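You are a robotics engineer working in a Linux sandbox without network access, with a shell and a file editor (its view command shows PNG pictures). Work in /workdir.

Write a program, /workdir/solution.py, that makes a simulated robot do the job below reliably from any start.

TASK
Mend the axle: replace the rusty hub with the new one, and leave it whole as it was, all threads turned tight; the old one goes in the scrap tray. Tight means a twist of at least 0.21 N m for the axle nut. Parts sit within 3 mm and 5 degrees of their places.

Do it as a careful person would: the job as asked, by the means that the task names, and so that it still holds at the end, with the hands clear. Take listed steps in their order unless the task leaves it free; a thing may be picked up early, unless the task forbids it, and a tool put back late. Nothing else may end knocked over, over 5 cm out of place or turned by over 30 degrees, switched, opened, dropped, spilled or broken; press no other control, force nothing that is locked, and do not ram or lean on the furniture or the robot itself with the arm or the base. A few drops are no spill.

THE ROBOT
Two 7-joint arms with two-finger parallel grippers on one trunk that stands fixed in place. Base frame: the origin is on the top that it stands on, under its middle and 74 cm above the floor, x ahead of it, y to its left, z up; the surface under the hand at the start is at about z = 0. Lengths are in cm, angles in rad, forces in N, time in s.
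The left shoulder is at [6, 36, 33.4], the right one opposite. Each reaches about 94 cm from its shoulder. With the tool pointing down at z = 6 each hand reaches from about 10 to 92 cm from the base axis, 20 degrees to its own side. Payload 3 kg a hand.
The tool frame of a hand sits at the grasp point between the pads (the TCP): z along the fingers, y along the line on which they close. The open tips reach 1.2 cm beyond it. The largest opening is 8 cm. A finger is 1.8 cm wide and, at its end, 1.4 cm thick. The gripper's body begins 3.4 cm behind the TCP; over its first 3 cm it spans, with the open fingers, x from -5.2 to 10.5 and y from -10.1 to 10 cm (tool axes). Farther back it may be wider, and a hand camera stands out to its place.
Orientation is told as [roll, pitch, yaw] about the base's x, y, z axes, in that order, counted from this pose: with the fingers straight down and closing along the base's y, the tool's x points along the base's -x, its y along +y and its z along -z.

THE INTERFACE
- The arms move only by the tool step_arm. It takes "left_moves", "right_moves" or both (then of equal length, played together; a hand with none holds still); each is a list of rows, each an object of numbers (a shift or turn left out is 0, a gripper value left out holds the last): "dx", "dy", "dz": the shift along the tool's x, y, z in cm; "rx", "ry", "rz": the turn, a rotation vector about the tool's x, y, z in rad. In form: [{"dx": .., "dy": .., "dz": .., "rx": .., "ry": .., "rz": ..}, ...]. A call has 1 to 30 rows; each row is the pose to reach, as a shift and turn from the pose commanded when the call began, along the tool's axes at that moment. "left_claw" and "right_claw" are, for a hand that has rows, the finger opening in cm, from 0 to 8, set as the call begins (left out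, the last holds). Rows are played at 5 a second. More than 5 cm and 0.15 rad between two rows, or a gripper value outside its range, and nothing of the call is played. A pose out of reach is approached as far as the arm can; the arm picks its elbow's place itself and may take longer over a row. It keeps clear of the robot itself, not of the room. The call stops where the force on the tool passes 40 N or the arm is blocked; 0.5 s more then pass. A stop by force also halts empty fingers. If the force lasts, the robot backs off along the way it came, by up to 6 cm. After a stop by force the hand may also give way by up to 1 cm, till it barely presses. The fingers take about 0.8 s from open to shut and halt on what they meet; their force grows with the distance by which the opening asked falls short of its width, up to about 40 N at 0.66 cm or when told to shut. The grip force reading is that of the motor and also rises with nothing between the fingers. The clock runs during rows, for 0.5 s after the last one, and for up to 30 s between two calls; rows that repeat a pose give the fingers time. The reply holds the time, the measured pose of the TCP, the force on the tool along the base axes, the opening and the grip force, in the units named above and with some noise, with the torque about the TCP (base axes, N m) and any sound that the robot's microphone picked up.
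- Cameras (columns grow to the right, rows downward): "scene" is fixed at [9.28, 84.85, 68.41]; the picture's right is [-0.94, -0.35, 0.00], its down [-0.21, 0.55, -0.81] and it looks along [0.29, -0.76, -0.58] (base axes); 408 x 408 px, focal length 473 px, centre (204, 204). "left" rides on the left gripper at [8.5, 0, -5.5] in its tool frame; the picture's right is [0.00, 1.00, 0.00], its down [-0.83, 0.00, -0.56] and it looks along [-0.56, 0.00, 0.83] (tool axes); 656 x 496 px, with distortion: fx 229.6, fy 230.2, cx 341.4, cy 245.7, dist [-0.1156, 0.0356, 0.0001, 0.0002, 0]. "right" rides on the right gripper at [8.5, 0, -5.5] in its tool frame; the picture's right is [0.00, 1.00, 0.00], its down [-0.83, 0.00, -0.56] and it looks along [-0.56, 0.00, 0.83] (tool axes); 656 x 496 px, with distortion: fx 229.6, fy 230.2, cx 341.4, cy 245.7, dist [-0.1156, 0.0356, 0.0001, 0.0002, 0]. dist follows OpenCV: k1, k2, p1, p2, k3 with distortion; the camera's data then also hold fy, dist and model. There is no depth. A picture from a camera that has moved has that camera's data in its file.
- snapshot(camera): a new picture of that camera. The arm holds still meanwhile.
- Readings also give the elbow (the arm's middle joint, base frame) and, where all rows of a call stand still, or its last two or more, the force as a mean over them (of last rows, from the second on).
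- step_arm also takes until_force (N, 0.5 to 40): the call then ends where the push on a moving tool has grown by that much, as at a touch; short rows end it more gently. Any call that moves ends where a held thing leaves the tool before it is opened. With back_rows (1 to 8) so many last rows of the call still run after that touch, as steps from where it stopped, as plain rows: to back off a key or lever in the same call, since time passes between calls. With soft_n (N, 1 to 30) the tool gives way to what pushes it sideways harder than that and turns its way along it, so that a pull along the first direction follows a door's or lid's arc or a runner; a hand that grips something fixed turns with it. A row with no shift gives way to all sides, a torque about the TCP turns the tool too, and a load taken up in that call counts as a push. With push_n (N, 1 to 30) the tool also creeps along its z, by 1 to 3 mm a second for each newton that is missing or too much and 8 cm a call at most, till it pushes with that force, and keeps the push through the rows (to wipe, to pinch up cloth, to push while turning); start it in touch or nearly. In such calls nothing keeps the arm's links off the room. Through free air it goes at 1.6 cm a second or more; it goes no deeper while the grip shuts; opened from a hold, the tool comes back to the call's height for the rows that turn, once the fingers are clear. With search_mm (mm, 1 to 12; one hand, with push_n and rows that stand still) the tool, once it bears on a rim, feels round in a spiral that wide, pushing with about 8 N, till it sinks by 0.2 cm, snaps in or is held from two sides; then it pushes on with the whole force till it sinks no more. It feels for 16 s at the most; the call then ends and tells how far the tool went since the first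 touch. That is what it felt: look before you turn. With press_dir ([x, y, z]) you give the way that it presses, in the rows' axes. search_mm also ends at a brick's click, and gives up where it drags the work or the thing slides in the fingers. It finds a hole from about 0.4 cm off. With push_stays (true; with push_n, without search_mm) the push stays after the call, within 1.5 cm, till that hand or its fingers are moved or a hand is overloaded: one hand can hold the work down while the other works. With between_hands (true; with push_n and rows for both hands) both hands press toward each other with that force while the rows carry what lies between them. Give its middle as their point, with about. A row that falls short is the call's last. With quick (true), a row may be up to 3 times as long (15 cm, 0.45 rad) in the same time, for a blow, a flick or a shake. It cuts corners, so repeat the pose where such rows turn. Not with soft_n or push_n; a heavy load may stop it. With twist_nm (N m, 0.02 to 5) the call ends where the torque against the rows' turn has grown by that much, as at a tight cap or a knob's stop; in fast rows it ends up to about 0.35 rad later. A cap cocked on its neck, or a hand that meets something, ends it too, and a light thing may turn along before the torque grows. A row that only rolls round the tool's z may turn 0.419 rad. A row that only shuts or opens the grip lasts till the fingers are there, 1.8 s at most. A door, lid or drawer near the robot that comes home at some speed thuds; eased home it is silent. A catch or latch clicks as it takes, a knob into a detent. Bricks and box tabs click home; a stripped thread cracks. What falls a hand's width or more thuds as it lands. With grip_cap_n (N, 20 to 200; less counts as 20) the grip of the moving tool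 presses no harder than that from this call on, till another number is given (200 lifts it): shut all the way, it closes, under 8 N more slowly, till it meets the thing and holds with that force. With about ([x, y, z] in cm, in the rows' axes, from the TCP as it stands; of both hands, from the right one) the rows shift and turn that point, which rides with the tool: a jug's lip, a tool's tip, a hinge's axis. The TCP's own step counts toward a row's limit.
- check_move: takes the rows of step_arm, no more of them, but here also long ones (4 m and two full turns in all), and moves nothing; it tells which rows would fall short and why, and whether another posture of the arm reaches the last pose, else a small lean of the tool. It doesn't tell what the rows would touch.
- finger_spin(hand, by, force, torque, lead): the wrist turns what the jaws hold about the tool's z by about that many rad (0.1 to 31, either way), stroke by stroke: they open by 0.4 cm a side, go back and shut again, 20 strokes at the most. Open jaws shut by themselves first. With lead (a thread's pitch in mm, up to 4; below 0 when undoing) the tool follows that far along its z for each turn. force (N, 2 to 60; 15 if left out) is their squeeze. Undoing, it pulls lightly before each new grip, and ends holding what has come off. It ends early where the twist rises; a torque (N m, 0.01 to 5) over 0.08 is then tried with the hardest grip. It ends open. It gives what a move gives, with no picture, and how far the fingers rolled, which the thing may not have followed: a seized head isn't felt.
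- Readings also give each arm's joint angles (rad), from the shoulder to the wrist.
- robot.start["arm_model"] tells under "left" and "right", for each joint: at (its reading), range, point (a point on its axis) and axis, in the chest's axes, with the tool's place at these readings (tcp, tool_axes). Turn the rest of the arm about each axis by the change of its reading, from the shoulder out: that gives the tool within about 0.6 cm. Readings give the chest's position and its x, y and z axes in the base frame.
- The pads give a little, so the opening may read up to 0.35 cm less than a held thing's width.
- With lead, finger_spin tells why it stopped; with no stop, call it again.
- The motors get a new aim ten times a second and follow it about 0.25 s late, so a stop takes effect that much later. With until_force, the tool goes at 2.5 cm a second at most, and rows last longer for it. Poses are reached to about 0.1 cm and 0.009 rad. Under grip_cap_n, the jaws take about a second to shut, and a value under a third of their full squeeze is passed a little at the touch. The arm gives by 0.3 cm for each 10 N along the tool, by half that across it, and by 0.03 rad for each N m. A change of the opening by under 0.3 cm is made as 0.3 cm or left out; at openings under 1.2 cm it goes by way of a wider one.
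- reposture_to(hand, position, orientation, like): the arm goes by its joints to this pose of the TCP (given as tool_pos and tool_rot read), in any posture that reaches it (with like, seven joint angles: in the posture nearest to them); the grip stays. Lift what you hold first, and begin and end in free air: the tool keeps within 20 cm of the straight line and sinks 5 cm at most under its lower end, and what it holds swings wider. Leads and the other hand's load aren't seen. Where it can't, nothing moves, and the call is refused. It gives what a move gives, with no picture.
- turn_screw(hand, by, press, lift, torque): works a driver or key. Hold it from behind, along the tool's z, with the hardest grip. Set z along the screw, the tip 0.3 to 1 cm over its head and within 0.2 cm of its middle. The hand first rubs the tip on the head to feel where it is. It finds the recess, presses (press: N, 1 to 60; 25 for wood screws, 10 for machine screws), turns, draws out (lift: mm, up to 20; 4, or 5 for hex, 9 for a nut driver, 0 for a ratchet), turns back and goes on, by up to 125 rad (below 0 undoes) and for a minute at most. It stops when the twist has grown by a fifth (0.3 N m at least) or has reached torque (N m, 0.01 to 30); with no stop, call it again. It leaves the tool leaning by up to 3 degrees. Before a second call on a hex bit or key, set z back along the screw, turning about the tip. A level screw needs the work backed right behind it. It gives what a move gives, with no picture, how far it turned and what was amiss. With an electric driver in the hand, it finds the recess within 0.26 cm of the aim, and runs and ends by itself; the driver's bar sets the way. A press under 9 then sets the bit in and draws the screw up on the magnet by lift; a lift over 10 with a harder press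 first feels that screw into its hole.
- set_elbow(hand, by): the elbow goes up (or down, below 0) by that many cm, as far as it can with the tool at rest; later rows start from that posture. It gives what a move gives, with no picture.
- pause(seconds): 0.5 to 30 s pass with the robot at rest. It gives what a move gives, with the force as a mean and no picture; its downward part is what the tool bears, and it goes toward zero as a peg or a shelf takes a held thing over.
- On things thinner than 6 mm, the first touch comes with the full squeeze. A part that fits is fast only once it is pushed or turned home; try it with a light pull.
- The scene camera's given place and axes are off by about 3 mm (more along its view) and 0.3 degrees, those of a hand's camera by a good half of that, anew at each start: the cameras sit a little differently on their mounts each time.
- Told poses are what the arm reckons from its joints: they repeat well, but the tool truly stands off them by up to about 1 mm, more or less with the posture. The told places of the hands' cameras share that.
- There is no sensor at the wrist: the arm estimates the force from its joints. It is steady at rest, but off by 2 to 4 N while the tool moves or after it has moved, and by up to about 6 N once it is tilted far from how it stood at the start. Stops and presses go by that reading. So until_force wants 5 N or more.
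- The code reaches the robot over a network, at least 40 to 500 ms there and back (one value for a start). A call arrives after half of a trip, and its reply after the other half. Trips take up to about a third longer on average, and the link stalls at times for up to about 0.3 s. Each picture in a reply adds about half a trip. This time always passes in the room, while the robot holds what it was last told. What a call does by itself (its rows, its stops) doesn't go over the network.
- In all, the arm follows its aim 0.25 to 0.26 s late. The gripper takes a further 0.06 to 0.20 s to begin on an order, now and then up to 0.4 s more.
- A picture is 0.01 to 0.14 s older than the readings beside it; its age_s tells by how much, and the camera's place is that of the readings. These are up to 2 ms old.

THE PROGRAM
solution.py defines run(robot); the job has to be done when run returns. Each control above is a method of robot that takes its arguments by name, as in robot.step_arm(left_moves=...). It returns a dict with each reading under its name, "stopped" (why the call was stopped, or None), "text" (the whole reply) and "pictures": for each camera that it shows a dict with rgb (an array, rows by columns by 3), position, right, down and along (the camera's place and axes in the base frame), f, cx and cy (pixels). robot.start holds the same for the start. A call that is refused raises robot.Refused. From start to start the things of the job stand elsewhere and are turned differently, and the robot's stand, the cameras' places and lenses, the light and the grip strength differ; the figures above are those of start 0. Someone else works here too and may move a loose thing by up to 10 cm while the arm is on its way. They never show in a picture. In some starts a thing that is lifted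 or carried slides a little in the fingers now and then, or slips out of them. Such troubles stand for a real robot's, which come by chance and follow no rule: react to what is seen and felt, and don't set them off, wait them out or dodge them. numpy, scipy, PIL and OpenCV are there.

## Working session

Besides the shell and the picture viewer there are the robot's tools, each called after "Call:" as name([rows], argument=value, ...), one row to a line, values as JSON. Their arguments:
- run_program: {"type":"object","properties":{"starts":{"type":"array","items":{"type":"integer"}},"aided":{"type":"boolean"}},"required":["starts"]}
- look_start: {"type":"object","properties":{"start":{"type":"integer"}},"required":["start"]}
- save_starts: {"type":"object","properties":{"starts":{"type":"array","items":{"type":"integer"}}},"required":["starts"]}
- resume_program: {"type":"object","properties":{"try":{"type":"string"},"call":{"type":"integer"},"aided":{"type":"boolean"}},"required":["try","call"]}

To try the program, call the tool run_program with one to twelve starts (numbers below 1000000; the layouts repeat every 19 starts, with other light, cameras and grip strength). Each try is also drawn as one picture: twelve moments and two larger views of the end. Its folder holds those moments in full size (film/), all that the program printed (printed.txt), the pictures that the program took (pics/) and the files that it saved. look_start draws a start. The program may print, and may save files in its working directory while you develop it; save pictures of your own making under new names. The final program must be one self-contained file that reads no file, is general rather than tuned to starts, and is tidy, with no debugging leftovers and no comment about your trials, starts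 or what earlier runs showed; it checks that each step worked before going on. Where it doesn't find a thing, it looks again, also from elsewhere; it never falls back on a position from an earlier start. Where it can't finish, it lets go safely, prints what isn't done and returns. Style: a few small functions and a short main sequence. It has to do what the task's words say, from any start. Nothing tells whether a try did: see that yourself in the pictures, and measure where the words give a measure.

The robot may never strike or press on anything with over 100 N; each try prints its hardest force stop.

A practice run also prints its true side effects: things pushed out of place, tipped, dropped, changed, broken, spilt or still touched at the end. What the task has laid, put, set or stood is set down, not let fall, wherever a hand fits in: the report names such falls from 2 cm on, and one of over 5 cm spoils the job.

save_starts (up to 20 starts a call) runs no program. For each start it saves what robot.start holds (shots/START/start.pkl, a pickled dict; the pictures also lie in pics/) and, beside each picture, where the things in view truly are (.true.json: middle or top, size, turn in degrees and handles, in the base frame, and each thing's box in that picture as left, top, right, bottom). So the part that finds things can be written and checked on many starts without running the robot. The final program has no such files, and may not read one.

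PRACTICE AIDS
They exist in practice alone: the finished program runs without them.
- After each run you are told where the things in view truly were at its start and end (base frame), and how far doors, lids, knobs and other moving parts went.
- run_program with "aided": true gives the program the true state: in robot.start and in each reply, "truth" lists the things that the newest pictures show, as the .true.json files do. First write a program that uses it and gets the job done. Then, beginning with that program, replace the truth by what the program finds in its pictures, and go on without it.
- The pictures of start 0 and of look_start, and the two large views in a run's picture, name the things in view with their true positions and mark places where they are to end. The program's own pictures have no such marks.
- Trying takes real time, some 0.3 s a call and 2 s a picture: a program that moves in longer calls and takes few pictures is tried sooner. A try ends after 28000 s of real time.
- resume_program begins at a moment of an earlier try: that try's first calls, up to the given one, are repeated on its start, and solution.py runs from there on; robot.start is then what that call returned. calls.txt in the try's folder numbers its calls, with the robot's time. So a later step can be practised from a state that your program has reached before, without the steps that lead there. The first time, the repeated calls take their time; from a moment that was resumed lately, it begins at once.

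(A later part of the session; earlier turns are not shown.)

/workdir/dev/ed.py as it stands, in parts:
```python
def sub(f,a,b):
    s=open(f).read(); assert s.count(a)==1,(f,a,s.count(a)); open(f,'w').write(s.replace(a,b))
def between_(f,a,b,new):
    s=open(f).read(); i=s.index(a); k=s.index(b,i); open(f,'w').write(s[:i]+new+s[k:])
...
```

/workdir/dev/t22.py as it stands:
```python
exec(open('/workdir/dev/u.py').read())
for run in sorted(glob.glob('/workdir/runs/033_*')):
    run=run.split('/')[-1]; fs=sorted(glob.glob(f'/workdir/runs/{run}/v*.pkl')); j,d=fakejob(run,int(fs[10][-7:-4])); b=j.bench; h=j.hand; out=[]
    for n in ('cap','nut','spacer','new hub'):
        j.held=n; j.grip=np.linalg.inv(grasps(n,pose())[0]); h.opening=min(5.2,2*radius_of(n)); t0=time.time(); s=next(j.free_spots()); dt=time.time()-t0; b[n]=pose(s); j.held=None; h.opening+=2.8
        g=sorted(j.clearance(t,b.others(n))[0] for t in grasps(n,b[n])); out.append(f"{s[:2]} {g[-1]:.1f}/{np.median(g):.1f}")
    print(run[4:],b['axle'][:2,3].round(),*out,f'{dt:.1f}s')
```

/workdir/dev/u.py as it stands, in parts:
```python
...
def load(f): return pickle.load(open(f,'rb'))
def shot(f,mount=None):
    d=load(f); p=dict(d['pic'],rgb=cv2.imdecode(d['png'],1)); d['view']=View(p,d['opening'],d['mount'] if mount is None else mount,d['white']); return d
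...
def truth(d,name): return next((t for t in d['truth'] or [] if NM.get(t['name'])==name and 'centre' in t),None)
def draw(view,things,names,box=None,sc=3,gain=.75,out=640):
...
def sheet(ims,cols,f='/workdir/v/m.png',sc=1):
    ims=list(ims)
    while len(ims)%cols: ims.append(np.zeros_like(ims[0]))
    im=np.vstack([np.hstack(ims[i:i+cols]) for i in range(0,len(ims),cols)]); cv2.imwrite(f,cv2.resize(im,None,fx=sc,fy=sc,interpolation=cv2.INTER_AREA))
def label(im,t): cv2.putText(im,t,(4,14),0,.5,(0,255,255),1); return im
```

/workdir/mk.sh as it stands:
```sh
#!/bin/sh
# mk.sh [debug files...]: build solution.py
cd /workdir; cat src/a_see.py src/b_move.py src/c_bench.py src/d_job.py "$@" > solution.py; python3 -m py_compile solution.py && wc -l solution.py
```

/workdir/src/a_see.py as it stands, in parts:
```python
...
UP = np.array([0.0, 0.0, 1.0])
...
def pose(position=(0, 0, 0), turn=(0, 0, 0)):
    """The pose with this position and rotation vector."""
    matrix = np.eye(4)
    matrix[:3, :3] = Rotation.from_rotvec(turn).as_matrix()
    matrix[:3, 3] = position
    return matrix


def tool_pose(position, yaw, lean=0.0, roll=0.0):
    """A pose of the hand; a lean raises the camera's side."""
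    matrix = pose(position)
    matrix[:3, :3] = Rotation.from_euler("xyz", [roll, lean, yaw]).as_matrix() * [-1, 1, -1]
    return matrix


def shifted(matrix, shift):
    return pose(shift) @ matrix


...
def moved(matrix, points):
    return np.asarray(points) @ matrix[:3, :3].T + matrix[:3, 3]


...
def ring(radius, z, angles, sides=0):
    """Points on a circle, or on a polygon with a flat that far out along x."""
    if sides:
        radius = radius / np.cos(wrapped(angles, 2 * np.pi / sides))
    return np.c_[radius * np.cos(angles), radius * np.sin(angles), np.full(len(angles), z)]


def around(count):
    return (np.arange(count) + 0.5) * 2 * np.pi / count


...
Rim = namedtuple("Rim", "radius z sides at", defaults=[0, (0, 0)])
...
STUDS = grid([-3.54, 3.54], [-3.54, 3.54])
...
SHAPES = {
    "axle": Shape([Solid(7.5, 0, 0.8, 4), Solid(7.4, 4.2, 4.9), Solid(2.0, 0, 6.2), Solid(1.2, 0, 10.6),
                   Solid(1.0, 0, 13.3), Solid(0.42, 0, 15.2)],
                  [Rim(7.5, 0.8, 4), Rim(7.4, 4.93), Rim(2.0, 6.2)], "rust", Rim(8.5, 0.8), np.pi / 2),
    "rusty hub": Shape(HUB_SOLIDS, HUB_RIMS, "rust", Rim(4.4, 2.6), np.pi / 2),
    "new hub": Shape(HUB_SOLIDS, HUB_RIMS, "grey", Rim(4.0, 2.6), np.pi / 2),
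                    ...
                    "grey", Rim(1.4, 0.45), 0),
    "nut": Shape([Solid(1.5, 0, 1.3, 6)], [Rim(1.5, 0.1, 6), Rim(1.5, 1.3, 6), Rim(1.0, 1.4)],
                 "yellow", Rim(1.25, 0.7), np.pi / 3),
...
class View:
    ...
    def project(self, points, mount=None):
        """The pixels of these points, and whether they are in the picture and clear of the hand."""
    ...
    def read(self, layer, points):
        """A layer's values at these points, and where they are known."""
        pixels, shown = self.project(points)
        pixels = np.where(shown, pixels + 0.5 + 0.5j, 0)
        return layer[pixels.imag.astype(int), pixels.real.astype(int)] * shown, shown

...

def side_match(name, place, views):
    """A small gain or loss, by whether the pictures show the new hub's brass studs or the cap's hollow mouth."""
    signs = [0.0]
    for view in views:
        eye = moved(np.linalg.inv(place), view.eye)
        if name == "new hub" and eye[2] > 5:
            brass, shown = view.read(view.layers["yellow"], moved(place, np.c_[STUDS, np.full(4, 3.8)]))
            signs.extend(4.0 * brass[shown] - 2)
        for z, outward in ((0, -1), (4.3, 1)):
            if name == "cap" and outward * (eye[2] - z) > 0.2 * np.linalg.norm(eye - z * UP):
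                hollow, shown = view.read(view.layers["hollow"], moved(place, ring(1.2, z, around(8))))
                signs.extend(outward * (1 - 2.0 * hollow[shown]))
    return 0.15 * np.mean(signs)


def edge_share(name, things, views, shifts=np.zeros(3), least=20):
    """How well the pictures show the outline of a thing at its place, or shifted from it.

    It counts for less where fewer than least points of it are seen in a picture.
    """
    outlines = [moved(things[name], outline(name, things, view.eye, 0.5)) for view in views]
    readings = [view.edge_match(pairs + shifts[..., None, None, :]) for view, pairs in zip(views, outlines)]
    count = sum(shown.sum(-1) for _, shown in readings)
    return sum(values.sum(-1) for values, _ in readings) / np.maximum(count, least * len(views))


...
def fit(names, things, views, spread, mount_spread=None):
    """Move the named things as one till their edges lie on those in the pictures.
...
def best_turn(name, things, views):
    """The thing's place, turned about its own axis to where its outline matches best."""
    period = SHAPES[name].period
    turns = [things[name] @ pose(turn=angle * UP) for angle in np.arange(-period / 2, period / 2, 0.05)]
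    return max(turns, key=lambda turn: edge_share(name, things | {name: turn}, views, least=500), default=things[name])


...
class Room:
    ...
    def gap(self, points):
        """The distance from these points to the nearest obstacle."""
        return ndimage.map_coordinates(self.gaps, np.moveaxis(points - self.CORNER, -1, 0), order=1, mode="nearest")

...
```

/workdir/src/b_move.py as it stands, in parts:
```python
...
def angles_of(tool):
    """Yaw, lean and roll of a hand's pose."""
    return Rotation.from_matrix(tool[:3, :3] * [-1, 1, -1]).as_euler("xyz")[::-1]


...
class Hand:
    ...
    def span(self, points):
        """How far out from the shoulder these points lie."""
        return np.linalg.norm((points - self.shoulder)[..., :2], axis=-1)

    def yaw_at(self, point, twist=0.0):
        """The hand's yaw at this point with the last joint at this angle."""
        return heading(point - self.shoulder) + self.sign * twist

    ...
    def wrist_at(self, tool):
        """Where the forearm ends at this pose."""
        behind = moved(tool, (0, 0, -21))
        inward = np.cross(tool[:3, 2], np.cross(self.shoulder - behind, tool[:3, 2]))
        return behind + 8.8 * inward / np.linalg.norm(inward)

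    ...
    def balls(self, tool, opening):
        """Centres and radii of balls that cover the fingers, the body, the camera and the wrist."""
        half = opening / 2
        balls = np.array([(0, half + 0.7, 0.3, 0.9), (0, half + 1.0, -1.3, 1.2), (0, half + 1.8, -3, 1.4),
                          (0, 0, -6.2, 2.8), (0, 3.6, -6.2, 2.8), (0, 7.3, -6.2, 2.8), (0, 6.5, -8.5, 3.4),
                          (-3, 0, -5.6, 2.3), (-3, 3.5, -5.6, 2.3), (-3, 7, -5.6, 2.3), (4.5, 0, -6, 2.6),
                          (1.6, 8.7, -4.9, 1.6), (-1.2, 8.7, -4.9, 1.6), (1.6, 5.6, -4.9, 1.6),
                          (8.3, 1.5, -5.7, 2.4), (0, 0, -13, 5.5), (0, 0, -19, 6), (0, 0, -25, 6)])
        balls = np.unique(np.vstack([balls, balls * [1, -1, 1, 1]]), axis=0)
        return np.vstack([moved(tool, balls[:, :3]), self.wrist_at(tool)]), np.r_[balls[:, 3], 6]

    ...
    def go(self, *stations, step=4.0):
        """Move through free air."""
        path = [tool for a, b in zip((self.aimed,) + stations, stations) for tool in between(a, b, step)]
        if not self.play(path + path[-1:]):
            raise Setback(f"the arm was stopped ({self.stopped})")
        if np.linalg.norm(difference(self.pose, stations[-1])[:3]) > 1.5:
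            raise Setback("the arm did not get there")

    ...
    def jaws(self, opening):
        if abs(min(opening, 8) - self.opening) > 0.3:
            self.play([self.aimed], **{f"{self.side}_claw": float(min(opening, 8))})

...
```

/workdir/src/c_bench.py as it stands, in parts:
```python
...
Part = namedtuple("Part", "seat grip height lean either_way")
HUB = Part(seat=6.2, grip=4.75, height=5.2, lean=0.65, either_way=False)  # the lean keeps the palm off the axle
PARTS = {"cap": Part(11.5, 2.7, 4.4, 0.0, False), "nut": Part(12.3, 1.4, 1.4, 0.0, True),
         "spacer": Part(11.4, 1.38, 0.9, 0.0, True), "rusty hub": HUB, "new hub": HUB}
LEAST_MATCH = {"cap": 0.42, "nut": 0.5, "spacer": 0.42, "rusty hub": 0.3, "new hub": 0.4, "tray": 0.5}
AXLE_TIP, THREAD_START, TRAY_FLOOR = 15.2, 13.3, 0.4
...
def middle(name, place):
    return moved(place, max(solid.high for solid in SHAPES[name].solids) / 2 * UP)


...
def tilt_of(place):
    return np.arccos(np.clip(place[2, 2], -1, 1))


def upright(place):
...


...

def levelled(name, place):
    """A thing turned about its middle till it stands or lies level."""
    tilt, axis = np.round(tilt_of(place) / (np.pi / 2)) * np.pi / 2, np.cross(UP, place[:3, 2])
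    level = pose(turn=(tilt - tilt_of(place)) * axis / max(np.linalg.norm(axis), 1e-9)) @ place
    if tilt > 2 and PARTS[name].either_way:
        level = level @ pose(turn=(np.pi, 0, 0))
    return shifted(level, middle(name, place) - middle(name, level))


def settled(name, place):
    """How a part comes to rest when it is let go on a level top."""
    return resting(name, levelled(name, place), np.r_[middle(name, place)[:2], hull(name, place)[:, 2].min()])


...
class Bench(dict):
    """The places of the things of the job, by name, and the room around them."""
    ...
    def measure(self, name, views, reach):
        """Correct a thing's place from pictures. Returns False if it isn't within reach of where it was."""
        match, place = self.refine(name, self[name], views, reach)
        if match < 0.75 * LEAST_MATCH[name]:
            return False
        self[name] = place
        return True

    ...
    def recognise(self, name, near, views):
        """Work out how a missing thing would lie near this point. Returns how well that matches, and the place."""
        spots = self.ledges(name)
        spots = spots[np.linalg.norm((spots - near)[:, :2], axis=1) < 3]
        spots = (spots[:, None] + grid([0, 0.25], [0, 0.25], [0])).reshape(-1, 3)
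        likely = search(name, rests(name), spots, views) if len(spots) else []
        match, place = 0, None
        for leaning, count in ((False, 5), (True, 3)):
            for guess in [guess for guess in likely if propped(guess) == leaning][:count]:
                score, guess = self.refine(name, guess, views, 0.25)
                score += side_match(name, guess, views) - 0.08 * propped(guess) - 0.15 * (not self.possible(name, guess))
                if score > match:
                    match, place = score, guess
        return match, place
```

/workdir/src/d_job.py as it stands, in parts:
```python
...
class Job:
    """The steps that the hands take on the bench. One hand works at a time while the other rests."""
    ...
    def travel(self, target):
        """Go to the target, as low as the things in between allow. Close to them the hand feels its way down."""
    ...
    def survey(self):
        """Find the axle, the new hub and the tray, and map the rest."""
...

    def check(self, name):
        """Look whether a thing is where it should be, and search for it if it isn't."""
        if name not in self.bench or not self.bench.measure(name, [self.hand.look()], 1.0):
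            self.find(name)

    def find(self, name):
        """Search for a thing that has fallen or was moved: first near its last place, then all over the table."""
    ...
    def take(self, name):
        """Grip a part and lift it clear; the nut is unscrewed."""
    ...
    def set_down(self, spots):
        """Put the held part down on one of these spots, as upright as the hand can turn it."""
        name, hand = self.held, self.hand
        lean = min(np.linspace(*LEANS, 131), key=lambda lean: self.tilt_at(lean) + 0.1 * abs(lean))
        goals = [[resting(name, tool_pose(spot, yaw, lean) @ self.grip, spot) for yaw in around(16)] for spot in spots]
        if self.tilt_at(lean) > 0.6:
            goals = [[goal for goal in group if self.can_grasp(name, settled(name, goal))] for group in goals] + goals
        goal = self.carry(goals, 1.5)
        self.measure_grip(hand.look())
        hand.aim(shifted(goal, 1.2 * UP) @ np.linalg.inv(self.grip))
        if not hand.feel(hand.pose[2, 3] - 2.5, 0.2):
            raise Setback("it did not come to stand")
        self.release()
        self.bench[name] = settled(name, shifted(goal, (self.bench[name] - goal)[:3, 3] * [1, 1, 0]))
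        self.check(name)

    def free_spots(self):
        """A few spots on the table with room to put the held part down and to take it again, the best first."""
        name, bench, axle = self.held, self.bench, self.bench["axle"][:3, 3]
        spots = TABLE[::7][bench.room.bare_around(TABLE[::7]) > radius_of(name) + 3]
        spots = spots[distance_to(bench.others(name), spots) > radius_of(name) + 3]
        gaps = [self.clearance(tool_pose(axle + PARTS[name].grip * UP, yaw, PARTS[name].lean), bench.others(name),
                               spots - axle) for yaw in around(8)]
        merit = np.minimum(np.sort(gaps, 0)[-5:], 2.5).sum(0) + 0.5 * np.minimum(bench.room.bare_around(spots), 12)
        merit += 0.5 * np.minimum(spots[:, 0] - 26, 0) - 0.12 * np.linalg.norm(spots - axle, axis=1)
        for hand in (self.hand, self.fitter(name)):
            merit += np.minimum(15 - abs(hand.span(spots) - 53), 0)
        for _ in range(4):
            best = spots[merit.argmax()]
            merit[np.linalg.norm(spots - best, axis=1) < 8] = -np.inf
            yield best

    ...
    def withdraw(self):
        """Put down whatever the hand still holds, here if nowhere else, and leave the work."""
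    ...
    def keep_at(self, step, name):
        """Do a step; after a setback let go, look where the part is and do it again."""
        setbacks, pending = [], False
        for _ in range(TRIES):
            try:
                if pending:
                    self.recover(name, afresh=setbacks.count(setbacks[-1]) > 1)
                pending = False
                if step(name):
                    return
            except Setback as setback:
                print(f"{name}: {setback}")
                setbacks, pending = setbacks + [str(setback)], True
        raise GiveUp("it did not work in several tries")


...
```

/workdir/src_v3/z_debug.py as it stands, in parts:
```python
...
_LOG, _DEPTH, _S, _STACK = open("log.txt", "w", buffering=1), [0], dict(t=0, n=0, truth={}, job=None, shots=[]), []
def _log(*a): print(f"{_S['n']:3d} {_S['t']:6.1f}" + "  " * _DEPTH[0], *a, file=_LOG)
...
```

View /workdir/v/m.png

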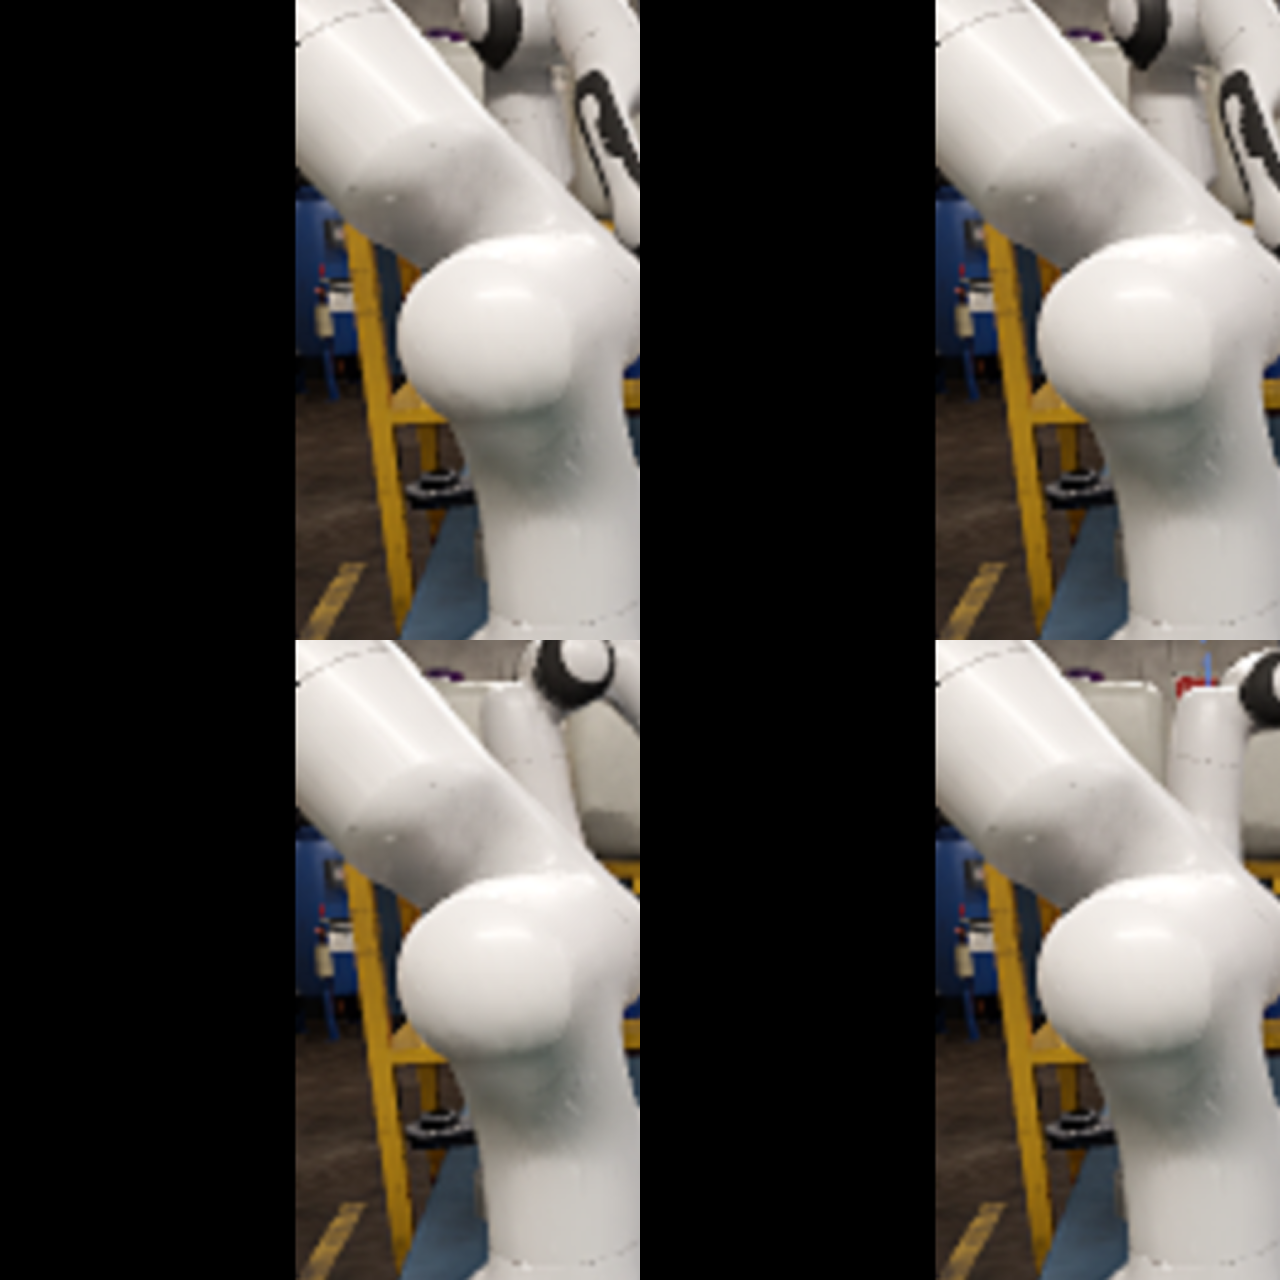

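```bash
cd /workdir && python3 -c "
import cv2,numpy as np
ims=[cv2.imread(f'runs/034_start94/film/{n}') for n in ('04_78s.png','06_320s.png','08_447s.png','09_499s.png')]
ims=[cv2.resize(i[20:300,200:520],(560,490),interpolation=cv2.INTER_CUBIC) for i in ims]
cv2.imwrite('v/m.png',np.vstack([np.hstack(ims[:2]),np.hstack(ims[2:])]))"
```

```text
(no output)
```

View /workdir/v/m.png

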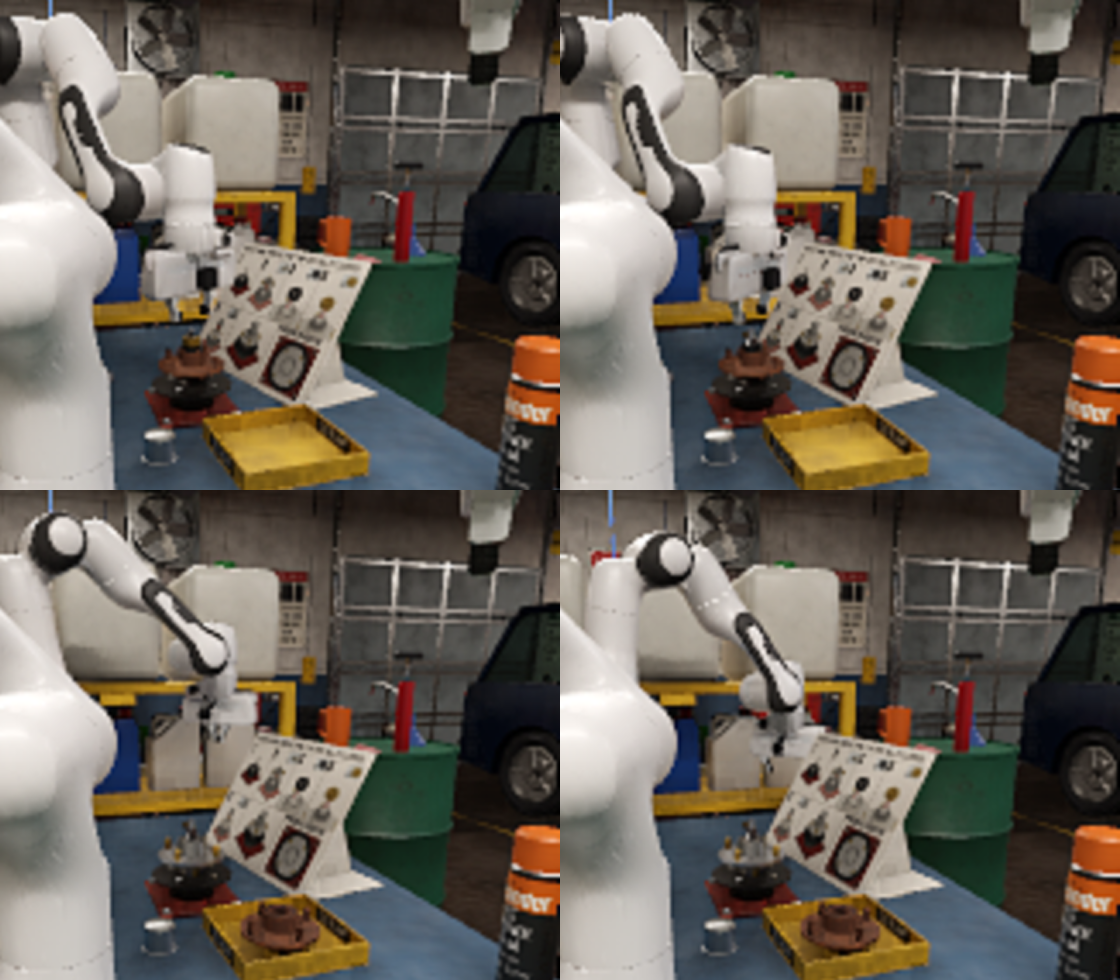

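```bash
cd /workdir && cat > dev/t28.py <<'E'
exec(open('/workdir/dev/u.py').read())
import collections
rows=[]
for f in sorted(glob.glob('/workdir/runs/0[23]*/v*.pkl')):
    try: d=load(f)
    except Exception: continue
    if 'png' not in d: continue
    t=truth(d,'nut')
    if t is None: continue
    e=np.array(d['pic']['position']); dist=np.linalg.norm(e-t['centre'])
    rows.append((f,t['centre'],t['tilt'],t['yaw'],dist,d['stack'],d['held'],d.get('who'),d.get('group')))
pickle.dump(rows,open('/workdir/dev/nutrows.pkl','wb'))
c=collections.Counter((r[0].split('/')[3],r[2]) for r in rows if r[2]>5 and r[4]<22 and r[6]!='nut')
print(len(rows)); print(sorted(c.items()))
E
python3 dev/t28.py
```

```text
Traceback (most recent call last):
  File "/workdir/dev/t28.py", line 11, in <module>
    rows.append((f,t['centre'],t['tilt'],t['yaw'],dist,d['stack'],d['held'],d.get('who'),d.get('group')))
                                                       ~^^^^^^^^^
KeyError: 'stack'
```

```bash
cd /workdir && sed -i "s/d\['stack'\],d\['held'\]/d.get('stack'),d.get('held')/" dev/t28.py && python3 dev/t28.py; cat src/x_data.py src/y_drops.py
```

```text
1431
[(('025_start40', 90), 2), (('026_start43', 90), 1), (('034_start102', 180), 15), (('034_start79', 180), 29)]


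# ======== practice: extra pictures after a loss
_find = Job.find
def _find2(self, name):
    keep = self.bench.pop(name, self.hand.pose); self.hand.jaws(8); _S['truth'].pop(name, None); _S['who'] = name; _STACK.append('data')
    try:
        self.look_down(keep[:3, 3] * [1, 1, 0], 26); t = _S['truth'].get(name)
        if t and 'centre' in t: self.look_round(np.array(t['centre']), radius_of(name))
        if name in ('spacer', 'cap') and _S['rng'].random() < 0.5: self.look_round(self.bench['axle'][:3, 3] + 11 * UP, radius_of(name))
    finally: _STACK.pop()
    self.bench[name] = keep
    return _find(self, name)
Job.find = _find2


# ======== practice drops (not part of the final program)
_DROP_P = 0.3
def _HOOK(robot, name, args):
    j = _S['job']
    if 'rng' not in _S: _S['rng'] = np.random.default_rng(int(robot.start['pictures']['left']['rgb'].sum()) % 100000)
    rng = _S['rng']
    if name == 'step_arm' and j and j.held and _STACK[-1] in ('travel', 'lift') and _S.get('drops', 0) < 7 and rng.random() < _DROP_P * (0.4 if _STACK[-1] == 'lift' else 1):
        _S['drops'] = _S.get('drops', 0) + 1; sd = j.hand.side; mv, cl = sd + '_moves', sd + '_claw'
        rows = args[mv]; k = int(rng.integers(1, max(2, len(rows) - 1)))
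        P = [pose([r[q] for q in ROW_KEYS[:3]], [r[q] for q in ROW_KEYS[3:]]) for r in rows]
        r = robot.step_arm(**{mv: rows[:k]})
        rest = [dict(zip(ROW_KEYS, map(float, difference(np.eye(4), np.linalg.inv(P[k - 1]) @ p)))) for p in P[k:k + 2]] or [{}]
        _log("PRACTICE DROP", j.held, "at", np.array(r[sd + '_tool_pos']))
        robot.step_arm(**{mv: rest, cl: min(8, r[sd + '_opening'] + 0.9)})
        r = dict(robot.step_arm(**{mv: [{}], cl: 0})); r['stopped'] = 'practice: it left the tool'
        return r
    return getattr(robot, name)(**args)
```

```bash
cd /workdir && cat > dev/t29.py <<'E'
exec(open('/workdir/dev/u.py').read())
rows=load('/workdir/dev/nutrows.pkl'); rng=np.random.default_rng(1); ims=[]
for tilt,k in ((180,12),(90,3),(0,15)):
    sel=[r for r in rows if r[2]==tilt and r[4]<22 and r[6]!='nut' and r[1][2]<5 and (tilt or (r[5] and 'find' in r[5] and r[7]=='nut'))]
    for i in rng.permutation(len(sel))[:k]:
        r=sel[i]; d=shot(r[0]); v=d['view']; px,_=v.project(np.array([r[1]])); c=px[0]; w=int(230*6/r[4])
        ims.append(label(draw(v,{},[],box=(int(c.real)-w//2,int(c.imag)-w//2,w),out=200),f"{r[0].split('/')[3][9:]} {r[0][-7:-4]} T{tilt} d{r[4]:.0f}"))
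sheet(ims,6)
E
python3 dev/t29.py
```

```text
(no output)
```

View /workdir/v/m.png

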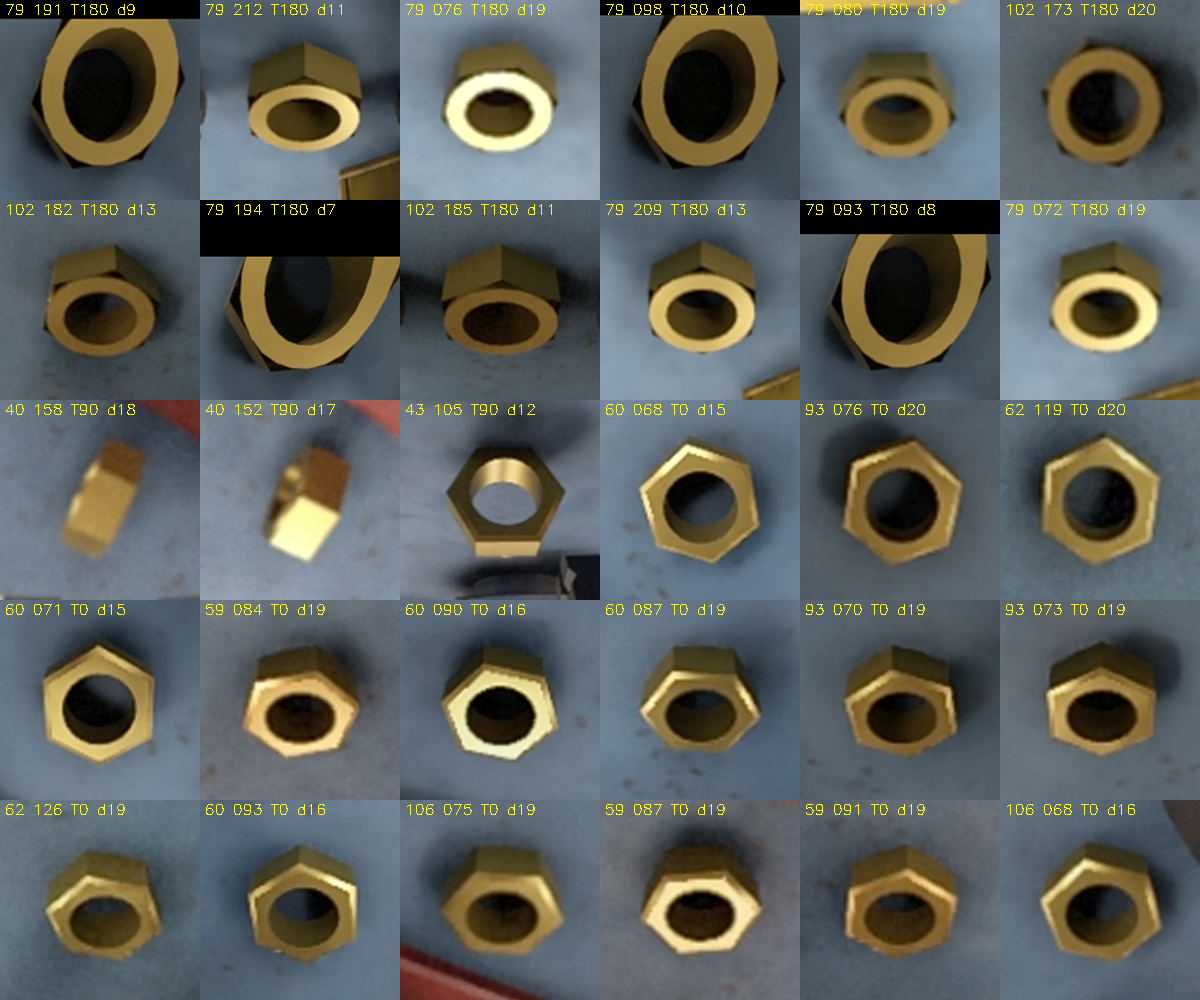

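```bash
cd /workdir && cp -r src src_v4 && cat dev/ed.py && cat > dev/t30.py <<'E'
exec(open('/workdir/dev/u.py').read())
SHAPES['nut']=SHAPES['nut']._replace(rims=[Rim(1.5,0.1,6),Rim(1.5,1.3,6),Rim(1.0,1.4),Rim(1.48,0),Rim(1.0,0)])
rows=load('/workdir/dev/nutrows.pkl'); rng=np.random.default_rng(1)
for tilt,k in ((180,30),(0,50)):
    sel=[r for r in rows if r[2]==tilt and 10<r[4]<22 and r[6]!='nut' and r[5] is not None and int(r[0].split('/')[3][:3])>=28 and (tilt or r[7]=='nut')]
    out=[]
    for i in rng.permutation(len(sel))[:k]:
        r=sel[i]; d=shot(r[0]); v=d['view']; b=Bench(d['things']); b.pop('nut',None); res=[]
        if not v.project(np.array([r[1]]))[1][0]: continue
        for t in (0,np.pi):
            p=pose(turn=(t,0,0)); p=shifted(p,np.array(r[1])-middle('nut',p))
            th=b|{'nut':p}; th['nut']=best_turn('nut',th,[v]); th|=fit(['nut'],th,[v],(.2,.05,0)); th['nut']=best_turn('nut',th,[v]); th|=fit(['nut'],th,[v],(.2,.05,0)); p=th['nut']
            z=0.05 if t else 1.35; a=around(6); g=v.tone[...,0]
            c,s=v.read(g,moved(p,ring(1.62,z,a))); f,s2=v.read(g,moved(p,ring(1.25,z,a)))
            ok=s&s2; res+=[edge_share('nut',th,[v]), np.median(c[ok]/f[ok]) if ok.any() else np.nan]
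        out.append(res+[r[1][2],r[4]])
    out=np.array(out); print(tilt,'edge(up) ratio(up) edge(flip) ratio(flip) z dist'); print(out[np.argsort(out[:,0]-out[:,2])])
E
python3 dev/t30.py 2>&1 | tr -d '[]' | paste - - | cut -c1-140
```

```text
def sub(f,a,b):
    s=open(f).read(); assert s.count(a)==1,(f,a,s.count(a)); open(f,'w').write(s.replace(a,b))
def between_(f,a,b,new):
    s=open(f).read(); i=s.index(a); k=s.index(b,i); open(f,'w').write(s[:i]+new+s[k:])
B='/workdir/src/b_move.py'; C='/workdir/src/c_bench.py'; D='/workdir/src/d_job.py'; A='/workdir/src/a_see.py'; Z='/workdir/src/z_debug.py'
180 edge(up) ratio(up) edge(flip) ratio(flip) z dist	 0.59  0.59  0.64  0.6  13.   17.88
  0.83  0.67  0.87  0.62  0.7  18.89	  0.74  0.52  0.78  0.52  0.7  10.5 
  0.83  0.61  0.86  0.62  0.7  18.84	  0.73  0.63  0.75  0.63  0.7  18.79
  0.81  0.59  0.82  0.69  0.7  20.42	  0.76  0.5   0.77  0.5   0.7  12.51
  0.    1.01  0.    0.98 13.   13.87	  0.57  0.72  0.54  0.72 13.   19.16
  0.65  0.68  0.62  0.68 13.   15.91	  0.64  0.72  0.6   0.71 13.   17.18
  0.58  0.63  0.55  0.63 13.   14.12	  0.58  0.62  0.54  0.66 13.   16.48
  0.78  0.66  0.74  0.66 13.   17.68	  0.59  0.8   0.55  0.78 13.   20.39
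  0.68  0.78  0.64  0.78 13.   20.35	  0.59  0.75  0.53  0.77 13.   18.57
  0.35  0.75  0.3   0.94 13.   14.45	  0.61  0.72  0.56  0.69 13.   16.09
  0.64  0.62  0.59  0.65 13.   13.99	  0.5   0.66  0.4   0.68 13.   18.79
  0.57  0.75  0.46  0.79 13.   20.28	  0.62  0.71  0.48  0.68 13.   16.03
0 edge(up) ratio(up) edge(flip) ratio(flip) z dist	 0.85  0.79  0.88  0.81  0.7  18.72
  0.8   0.86  0.84  0.85 13.9  13.21	  0.81  0.81  0.84  0.86 13.9  13.29
  0.8   0.86  0.82  0.87 13.9  13.3 	  0.82  0.81  0.85  0.82 13.9  13.22
  0.88  0.75  0.89  0.75  0.7  16.48	  0.85  0.83  0.86  0.86 13.9  13.36
  0.8   0.84  0.81  0.89 13.9  13.23	  0.87  0.75  0.87  0.84  0.7  13.57
  0.74  0.92  0.74  0.92 13.   13.8 	  0.88  0.8   0.88  0.81  0.7  14.34
  0.63  1.07  0.62  1.06 13.   13.81	  0.88  0.81  0.87  0.84  0.7  14.41
  0.88  0.79  0.87  0.8   0.7  14.32	  0.88  0.83  0.87  0.88 13.9  13.49
  0.91  0.75  0.89  0.8   0.7  18.75	  0.87  0.81  0.85  0.81  0.7  11.92
  0.89  0.73  0.87  0.73  0.7  10.65	  0.92  0.83  0.9   0.84  0.7  12.63
  0.93  0.79  0.91  0.79  0.7  12.58	  0.72  0.94  0.69  0.94 13.   13.79
  0.88  1.01  0.85  1.01  0.7  18.84	  0.89  0.89  0.86  0.89 13.9  13.36
  0.88  0.93  0.84  0.93  0.7  18.64	  0.88  1.06  0.84  1.07  0.7  12.88
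  0.75  0.97  0.71  0.97 13.   13.85	  0.83  0.89  0.79  0.88  0.7  10.45
  0.9   1.03  0.85  1.02  0.7  12.85	  0.89  1.02  0.85  1.05  0.7  18.61
  0.89  1.01  0.85  1.01  0.7  12.74	  0.85  0.79  0.8   0.77 13.9  10.7 
  0.88  1.06  0.83  1.06  0.7  18.83	  0.88  1.03  0.82  1.06  0.7  12.72
  0.89  1.12  0.84  1.12  0.7  12.93	  0.88  0.91  0.82  0.91  0.7  10.46
  0.86  0.86  0.81  0.87  0.7  12.99	  0.71  1.09  0.65  1.09 13.   14.14
  0.88  0.99  0.82  0.99  0.7  12.89	  0.76  0.9   0.7   0.96 13.   13.92
  0.9   1.04  0.84  1.04  0.7  10.68	  0.67  0.85  0.6   0.85 13.   14.11
  0.84  0.93  0.76  0.93 13.   10.61	  0.81  0.89  0.72  0.92 13.   10.65
  0.82  0.97  0.73  0.97 13.9  10.53	  0.75  0.9   0.66  0.95 13.   10.56
  0.67  1.    0.58  0.99 13.   14.15	  0.79  0.85  0.69  0.86 13.   10.68
  0.79  0.94  0.69  0.95 13.   10.53	  0.79  0.98  0.67  0.98 13.9  10.71
  0.69  1.08  0.55  1.1  13.   13.98	
```

```bash
cd /workdir && cat > dev/t31.py <<'E'
exec(open('/workdir/dev/u.py').read())
rows=load('/workdir/dev/nutrows.pkl'); rng=np.random.default_rng(1); data=[]
for tilt,k in ((180,60),(0,170)):
    sel=[r for r in rows if r[2]==tilt and 10<r[4]<24 and r[6]!='nut' and r[5] is not None and int(r[0].split('/')[3][:3])>=28 and (tilt or r[7]=='nut')]
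    for i in rng.permutation(len(sel))[:k]:
        r=sel[i]; d=shot(r[0]); v=d['view']; b=Bench(d['things']); b.pop('nut',None)
        if not v.project(np.array([r[1]]))[1][0]: continue
        p=shifted(pose(),np.array(r[1])-middle('nut',pose()))
        th=b|{'nut':p}
        for _ in range(2): th['nut']=best_turn('nut',th,[v]); th|=fit(['nut'],th,[v],(.2,.05,0))
        if edge_share('nut',th,[v])<0.3: continue
        p=th['nut']; a=around(6); tab={}
        for ch,g in (('r',v.tone[...,0]),('y',v.tone[...,0]-v.tone[...,2])):
            g=np.ascontiguousarray(g)
            for rad in (1.25,1.35,1.52,1.55,1.58,1.62):
                for z in (1.3,1.4):
                    c,s=v.read(g,moved(p,ring(rad,z,a))); tab[ch,rad,z]=np.where(s,c,np.nan)
        data.append((tilt,r[1][2],r[4],tab,r[0]))
pickle.dump(data,open('/workdir/dev/nutfeat.pkl','wb'))
E
python3 dev/t31.py; cat > dev/t32.py <<'E'
import pickle,numpy as np,warnings; warnings.simplefilter('ignore')
data=pickle.load(open('/workdir/dev/nutfeat.pkl','rb')); res=[]
for ch in 'ry':
  for rad in (1.52,1.55,1.58,1.62):
    for z in (1.3,1.4):
      for ref in (1.25,1.35):
        for nm,fn in (('mean',lambda c,f:np.nanmean(c)/np.nanmean(f)),('med',lambda c,f:np.nanmedian(c/f)),('min',lambda c,f:np.nanmin(c/f))):
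            o=[np.array([fn(d[3][ch,rad,z],d[3][ch,ref,1.4]) for d in data if d[0]==t and d[1]<5]) for t in (180,0)]
            res.append(((np.nanmean(o[1])-np.nanmean(o[0]))/(np.nanstd(o[0])+np.nanstd(o[1])),ch,rad,z,ref,nm,np.nanpercentile(o[0],[0,50,100]).round(2),np.nanpercentile(o[1],[0,5,50,100]).round(2),len(o[0]),len(o[1])))
for r in sorted(res,key=lambda r:-r[0])[:10]: print(*r)
E
python3 dev/t32.py
```

```text
2.3053935 r 1.58 1.3 1.25 med [0.48 0.59 0.66] [0.77 0.82 0.92 1.18] 9 69
2.304672 r 1.58 1.3 1.35 med [0.49 0.61 0.67] [0.77 0.81 0.92 1.18] 9 69
2.128071 r 1.62 1.3 1.35 med [0.43 0.56 0.63] [0.72 0.77 0.88 1.21] 9 69
2.1188533 r 1.52 1.3 1.25 med [0.68 0.72 0.82] [0.86 0.89 0.97 1.15] 9 69
2.1054313 r 1.62 1.3 1.25 med [0.43 0.56 0.63] [0.72 0.77 0.87 1.22] 9 69
2.1001432 r 1.52 1.3 1.35 med [0.69 0.73 0.83] [0.86 0.88 0.97 1.15] 9 69
2.093852 r 1.58 1.3 1.25 mean [0.53 0.6  0.69] [0.78 0.81 0.93 1.18] 9 69
2.046552 r 1.58 1.3 1.35 mean [0.53 0.6  0.71] [0.78 0.82 0.93 1.17] 9 69
2.0154727 r 1.62 1.3 1.25 mean [0.45 0.55 0.66] [0.73 0.76 0.89 1.2 ] 9 69
1.9797983 r 1.62 1.3 1.35 mean [0.45 0.56 0.67] [0.73 0.76 0.88 1.19] 9 69
```

```bash
cd /workdir && cat > /tmp/e.py <<'E'
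exec(open('/workdir/dev/ed.py').read())
sub(A,'''[Rim(1.5, 0.1, 6), Rim(1.5, 1.3, 6), Rim(1.0, 1.4)]''','''[Rim(1.5, 0.1, 6), Rim(1.5, 1.3, 6), Rim(1.0, 0), Rim(1.0, 1.4)]''')
between_(A,'def side_match','def edge_share','''def side_match(name, place, views):
    """A small gain or loss by the marks that tell a part's ends apart.

    These are the new hub's brass studs, the cap's hollow mouth and the dark corners of the nut's underside.
    """
    signs, top = [0.0], SHAPES[name].solids[-1].high
    for view, (z, outward) in product(views, ((0.1, -1), (top, 1))):
        eye = moved(np.linalg.inv(place), view.eye) - z * UP
        if outward * eye[2] < 0.2 * np.linalg.norm(eye):
            continue
        if name == "new hub" and outward > 0:
            brass, shown = view.read(view.layers["yellow"], moved(place, np.c_[STUDS, np.full(4, 3.8)]))
            signs.extend(4.0 * brass[shown] - 2)
        if name == "cap":
            hollow, shown = view.read(view.layers["hollow"], moved(place, ring(1.2, z, around(8))))
            signs.extend(outward * (1 - 2.0 * hollow[shown]))
        if name == "nut":
            corner, face = (view.read(view.tone[..., 0], moved(place, ring(r, z, around(6))))[0] for r in (1.58, 1.25))
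            signs.extend(outward * np.sign(corner - 0.72 * face))
    return 0.15 * np.mean(signs)


''')
sub(B,'''        """Centres and radii of balls that cover the fingers, the body, the camera and the wrist."""
        half = opening / 2
''','''        """Centres and radii of balls that cover the fingers, the body, the camera and the wrist."""
        half, wrist = opening / 2, self.wrist_at(tool)
        across = np.cross(UP, wrist - self.shoulder) / self.span(wrist)
''')
sub(B,'''        return np.vstack([moved(tool, balls[:, :3]), self.wrist_at(tool)]), np.r_[balls[:, 3], 6]''',
'''        centres = np.vstack([moved(tool, balls[:, :3]), wrist + np.outer([-8, 0, 8], across)])
        return centres, np.r_[balls[:, 3], 6, 6, 6]''')
sub(C,'"nut": Part(12.3, 1.4, 1.4, 0.0, True)','"nut": Part(12.3, 1.4, 1.4, 0.0, False)')
sub(C,'"nut": 0.5,','"nut": 0.55,')
sub(C,'if match < 0.75 * LEAST_MATCH[name]:','if match < 0.28:')
between_(C,'def levelled','def settled','''def upended(name, place):
    return place @ pose(2 * middle(name, pose()), (np.pi, 0, 0))


def levelled(name, place):
    """A thing turned about its middle till it stands or lies level."""
    tilt, axis = np.round(tilt_of(place) / (np.pi / 2)) * np.pi / 2, np.cross(UP, place[:3, 2])
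    level = pose(turn=(tilt - tilt_of(place)) * axis / max(np.linalg.norm(axis), 1e-9)) @ place
    level = shifted(level, middle(name, place) - middle(name, level))
    return upended(name, level) if tilt > 2 and PARTS[name].either_way else level


''')
sub(C,'''                score += side_match''','''                if name == "nut" and side_match(name, guess, views) < 0:
                    guess = upended(name, guess)
                score += side_match''')
sub(D,'''        self.bench[name] = settled(name, shifted(goal, (self.bench[name] - goal)[:3, 3] * [1, 1, 0]))
        self.check(name)
''','''        self.bench[name] = settled(name, shifted(goal, (self.bench[name] - goal)[:3, 3] * [1, 1, 0]))
        self.check(name, turned_over=toppled and upright(self.bench[name]))
''')
sub(D,'''        name, hand = self.held, self.hand
        lean = min''','''        name, hand, toppled = self.held, self.hand, not upright(self.bench[self.held])
        lean = min''')
sub(D,'''    def check(self, name):
        """Look whether a thing is where it should be, and search for it if it isn't."""
        if name not in self.bench or not''','''    def check(self, name, turned_over=False):
        """Look whether a thing is where it should be; search for it if it isn't, or may lie otherwise."""
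        if turned_over or name not in self.bench or not''')
sub(D,'''        merit += 0.5 * np.minimum(spots[:, 0] - 26, 0)''','''        merit += 0.5 * np.minimum(bench.room.gap(spots + 24 * UP), 18)
        merit += 0.5 * np.minimum(spots[:, 0] - 26, 0)''')
sub(D,'except Setback as setback:','except (Setback, self.robot.Refused) as setback:')
E
python3 /tmp/e.py
cat > src/x_right.py <<'E'


# ======== practice: drop the cap and the nut again and again, and set them upright
def _run(robot):
    job = Job(robot); job.survey(); rng = np.random.default_rng(int(robot.start['pictures']['left']['rgb'].sum()) % 100000)
    for name, n in _PLAN:
        job.keep_at(job.take_off, name)
        for k in range(n):
            try:
                job.take(name); spot = next(job.free_spots()); h = job.hand
                job.travel(tool_pose(spot + rng.uniform(5, 11) * UP, h.yaw_at(spot, rng.uniform(-1.5, 0)), 0))
                h.go(tool_pose(h.aimed[:3, 3], angles_of(h.aimed)[0], rng.uniform(0.8, 1.25)))
                _log("PRACTICE DROP", name, h.pose[:3, 3]); h.jaws(7); h.go(tool_pose(h.aimed[:3, 3] + 4 * UP, angles_of(h.aimed)[0], 0.5)); job.held = None
                job.bench[name] = h.pose; t0 = _S['t']; job.find(name); t1 = _S['truth'].get(name, {}).get('tilt')
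                job.keep_at(job.take_off, name)
                print(name, k, 'from', t1, 'to', _S['truth'][name].get('tilt'), f"{_S['t'] - t0:.0f}s")
            except (Setback, GiveUp) as e:
                print(name, k, 'FAILED', e); job.withdraw(); return
    job.withdraw()
_PLAN = [("cap", 2), ("nut", 4)]
E
./mk.sh src/z_debug.py src/x_right.py; python3 dev/t22.py 2>&1 | tail -14
```

```text
1325 solution.py
start77 [30.  9.] [40.  -6.5] 3.1/2.6 [51.5 -1. ] 3.6/1.8 [ 51.5 -11.5] 3.5/1.5 [ 42.5 -19. ] 6.7/3.8 0.6s
start78 [35.  9.] [51.5  2.5] 3.8/1.8 [22.5 -6.5] 1.5/1.5 [37.5 58.5] 3.5/3.5 [57.  -7.5] 1.6/1.2 0.7s
start79 [30.  9.] [23.5 -8. ] 3.0/2.2 [ 29.5 -27.5] 2.7/1.4 [34.5 63. ] 3.5/2.6 [ 21. -20.] 2.3/0.8 0.5s
start80 [35.  4.] [ 46.5 -11. ] 3.2/2.8 [39.  54.5] 3.6/2.8 [18.  -8.5] -0.3/-0.3 [38.5 22. ] 1.5/1.2 0.5s
start81 [28.  6.] [44. 33.] 5.8/2.7 [58. 33.] 2.9/2.8 [55.5 42. ] 1.3/1.3 [42.5 19.5] 4.2/2.2 0.3s
start82 [30.  9.] [46.  -1.5] 4.2/3.2 [ 50.  -14.5] 3.6/2.7 [38.5 57. ] 3.5/2.2 [ 44.  -26.5] 5.9/1.6 0.6s
start84 [35. 14.] [51.5  6. ] 4.2/2.3 [53.5 -7.5] 2.9/2.3 [60. -5.] 3.4/2.0 [37.  64.5] 6.7/0.9 0.7s
start86 [35.  4.] [ 44.5 -11.5] 3.8/2.4 [54.   0.5] 3.6/2.6 [57.  -7.5] 3.5/2.0 [18. -5.] 4.2/1.5 0.6s
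start91 [35.  4.] [ 26.5 -12.5] 3.1/2.4 [40. 53.] 3.6/2.5 [47.  56.5] 3.5/2.3 [64.  55.5] 6.3/-3.0 0.6s
start92 [35.  9.] [51.5  2.5] 4.5/1.7 [22.5 -6.5] 2.3/1.7 [37.5 58.5] 3.5/3.5 [59. -7.] 2.4/1.0 0.6s
start93 [35.  4.] [ 26.5 -12.5] 3.7/2.5 [ 31.5 -27. ] 3.3/2.6 [42. 50.] 3.5/2.7 [17.5 -2.5] 1.7/1.5 0.6s
start94 [30.  4.] [ 20.5 -14. ] 4.0/2.4 [40. 53.] 3.6/3.6 [59.5 53.5] -2.5/-2.5 [ 20.  -25.5] 2.6/-1.9 0.4s
```

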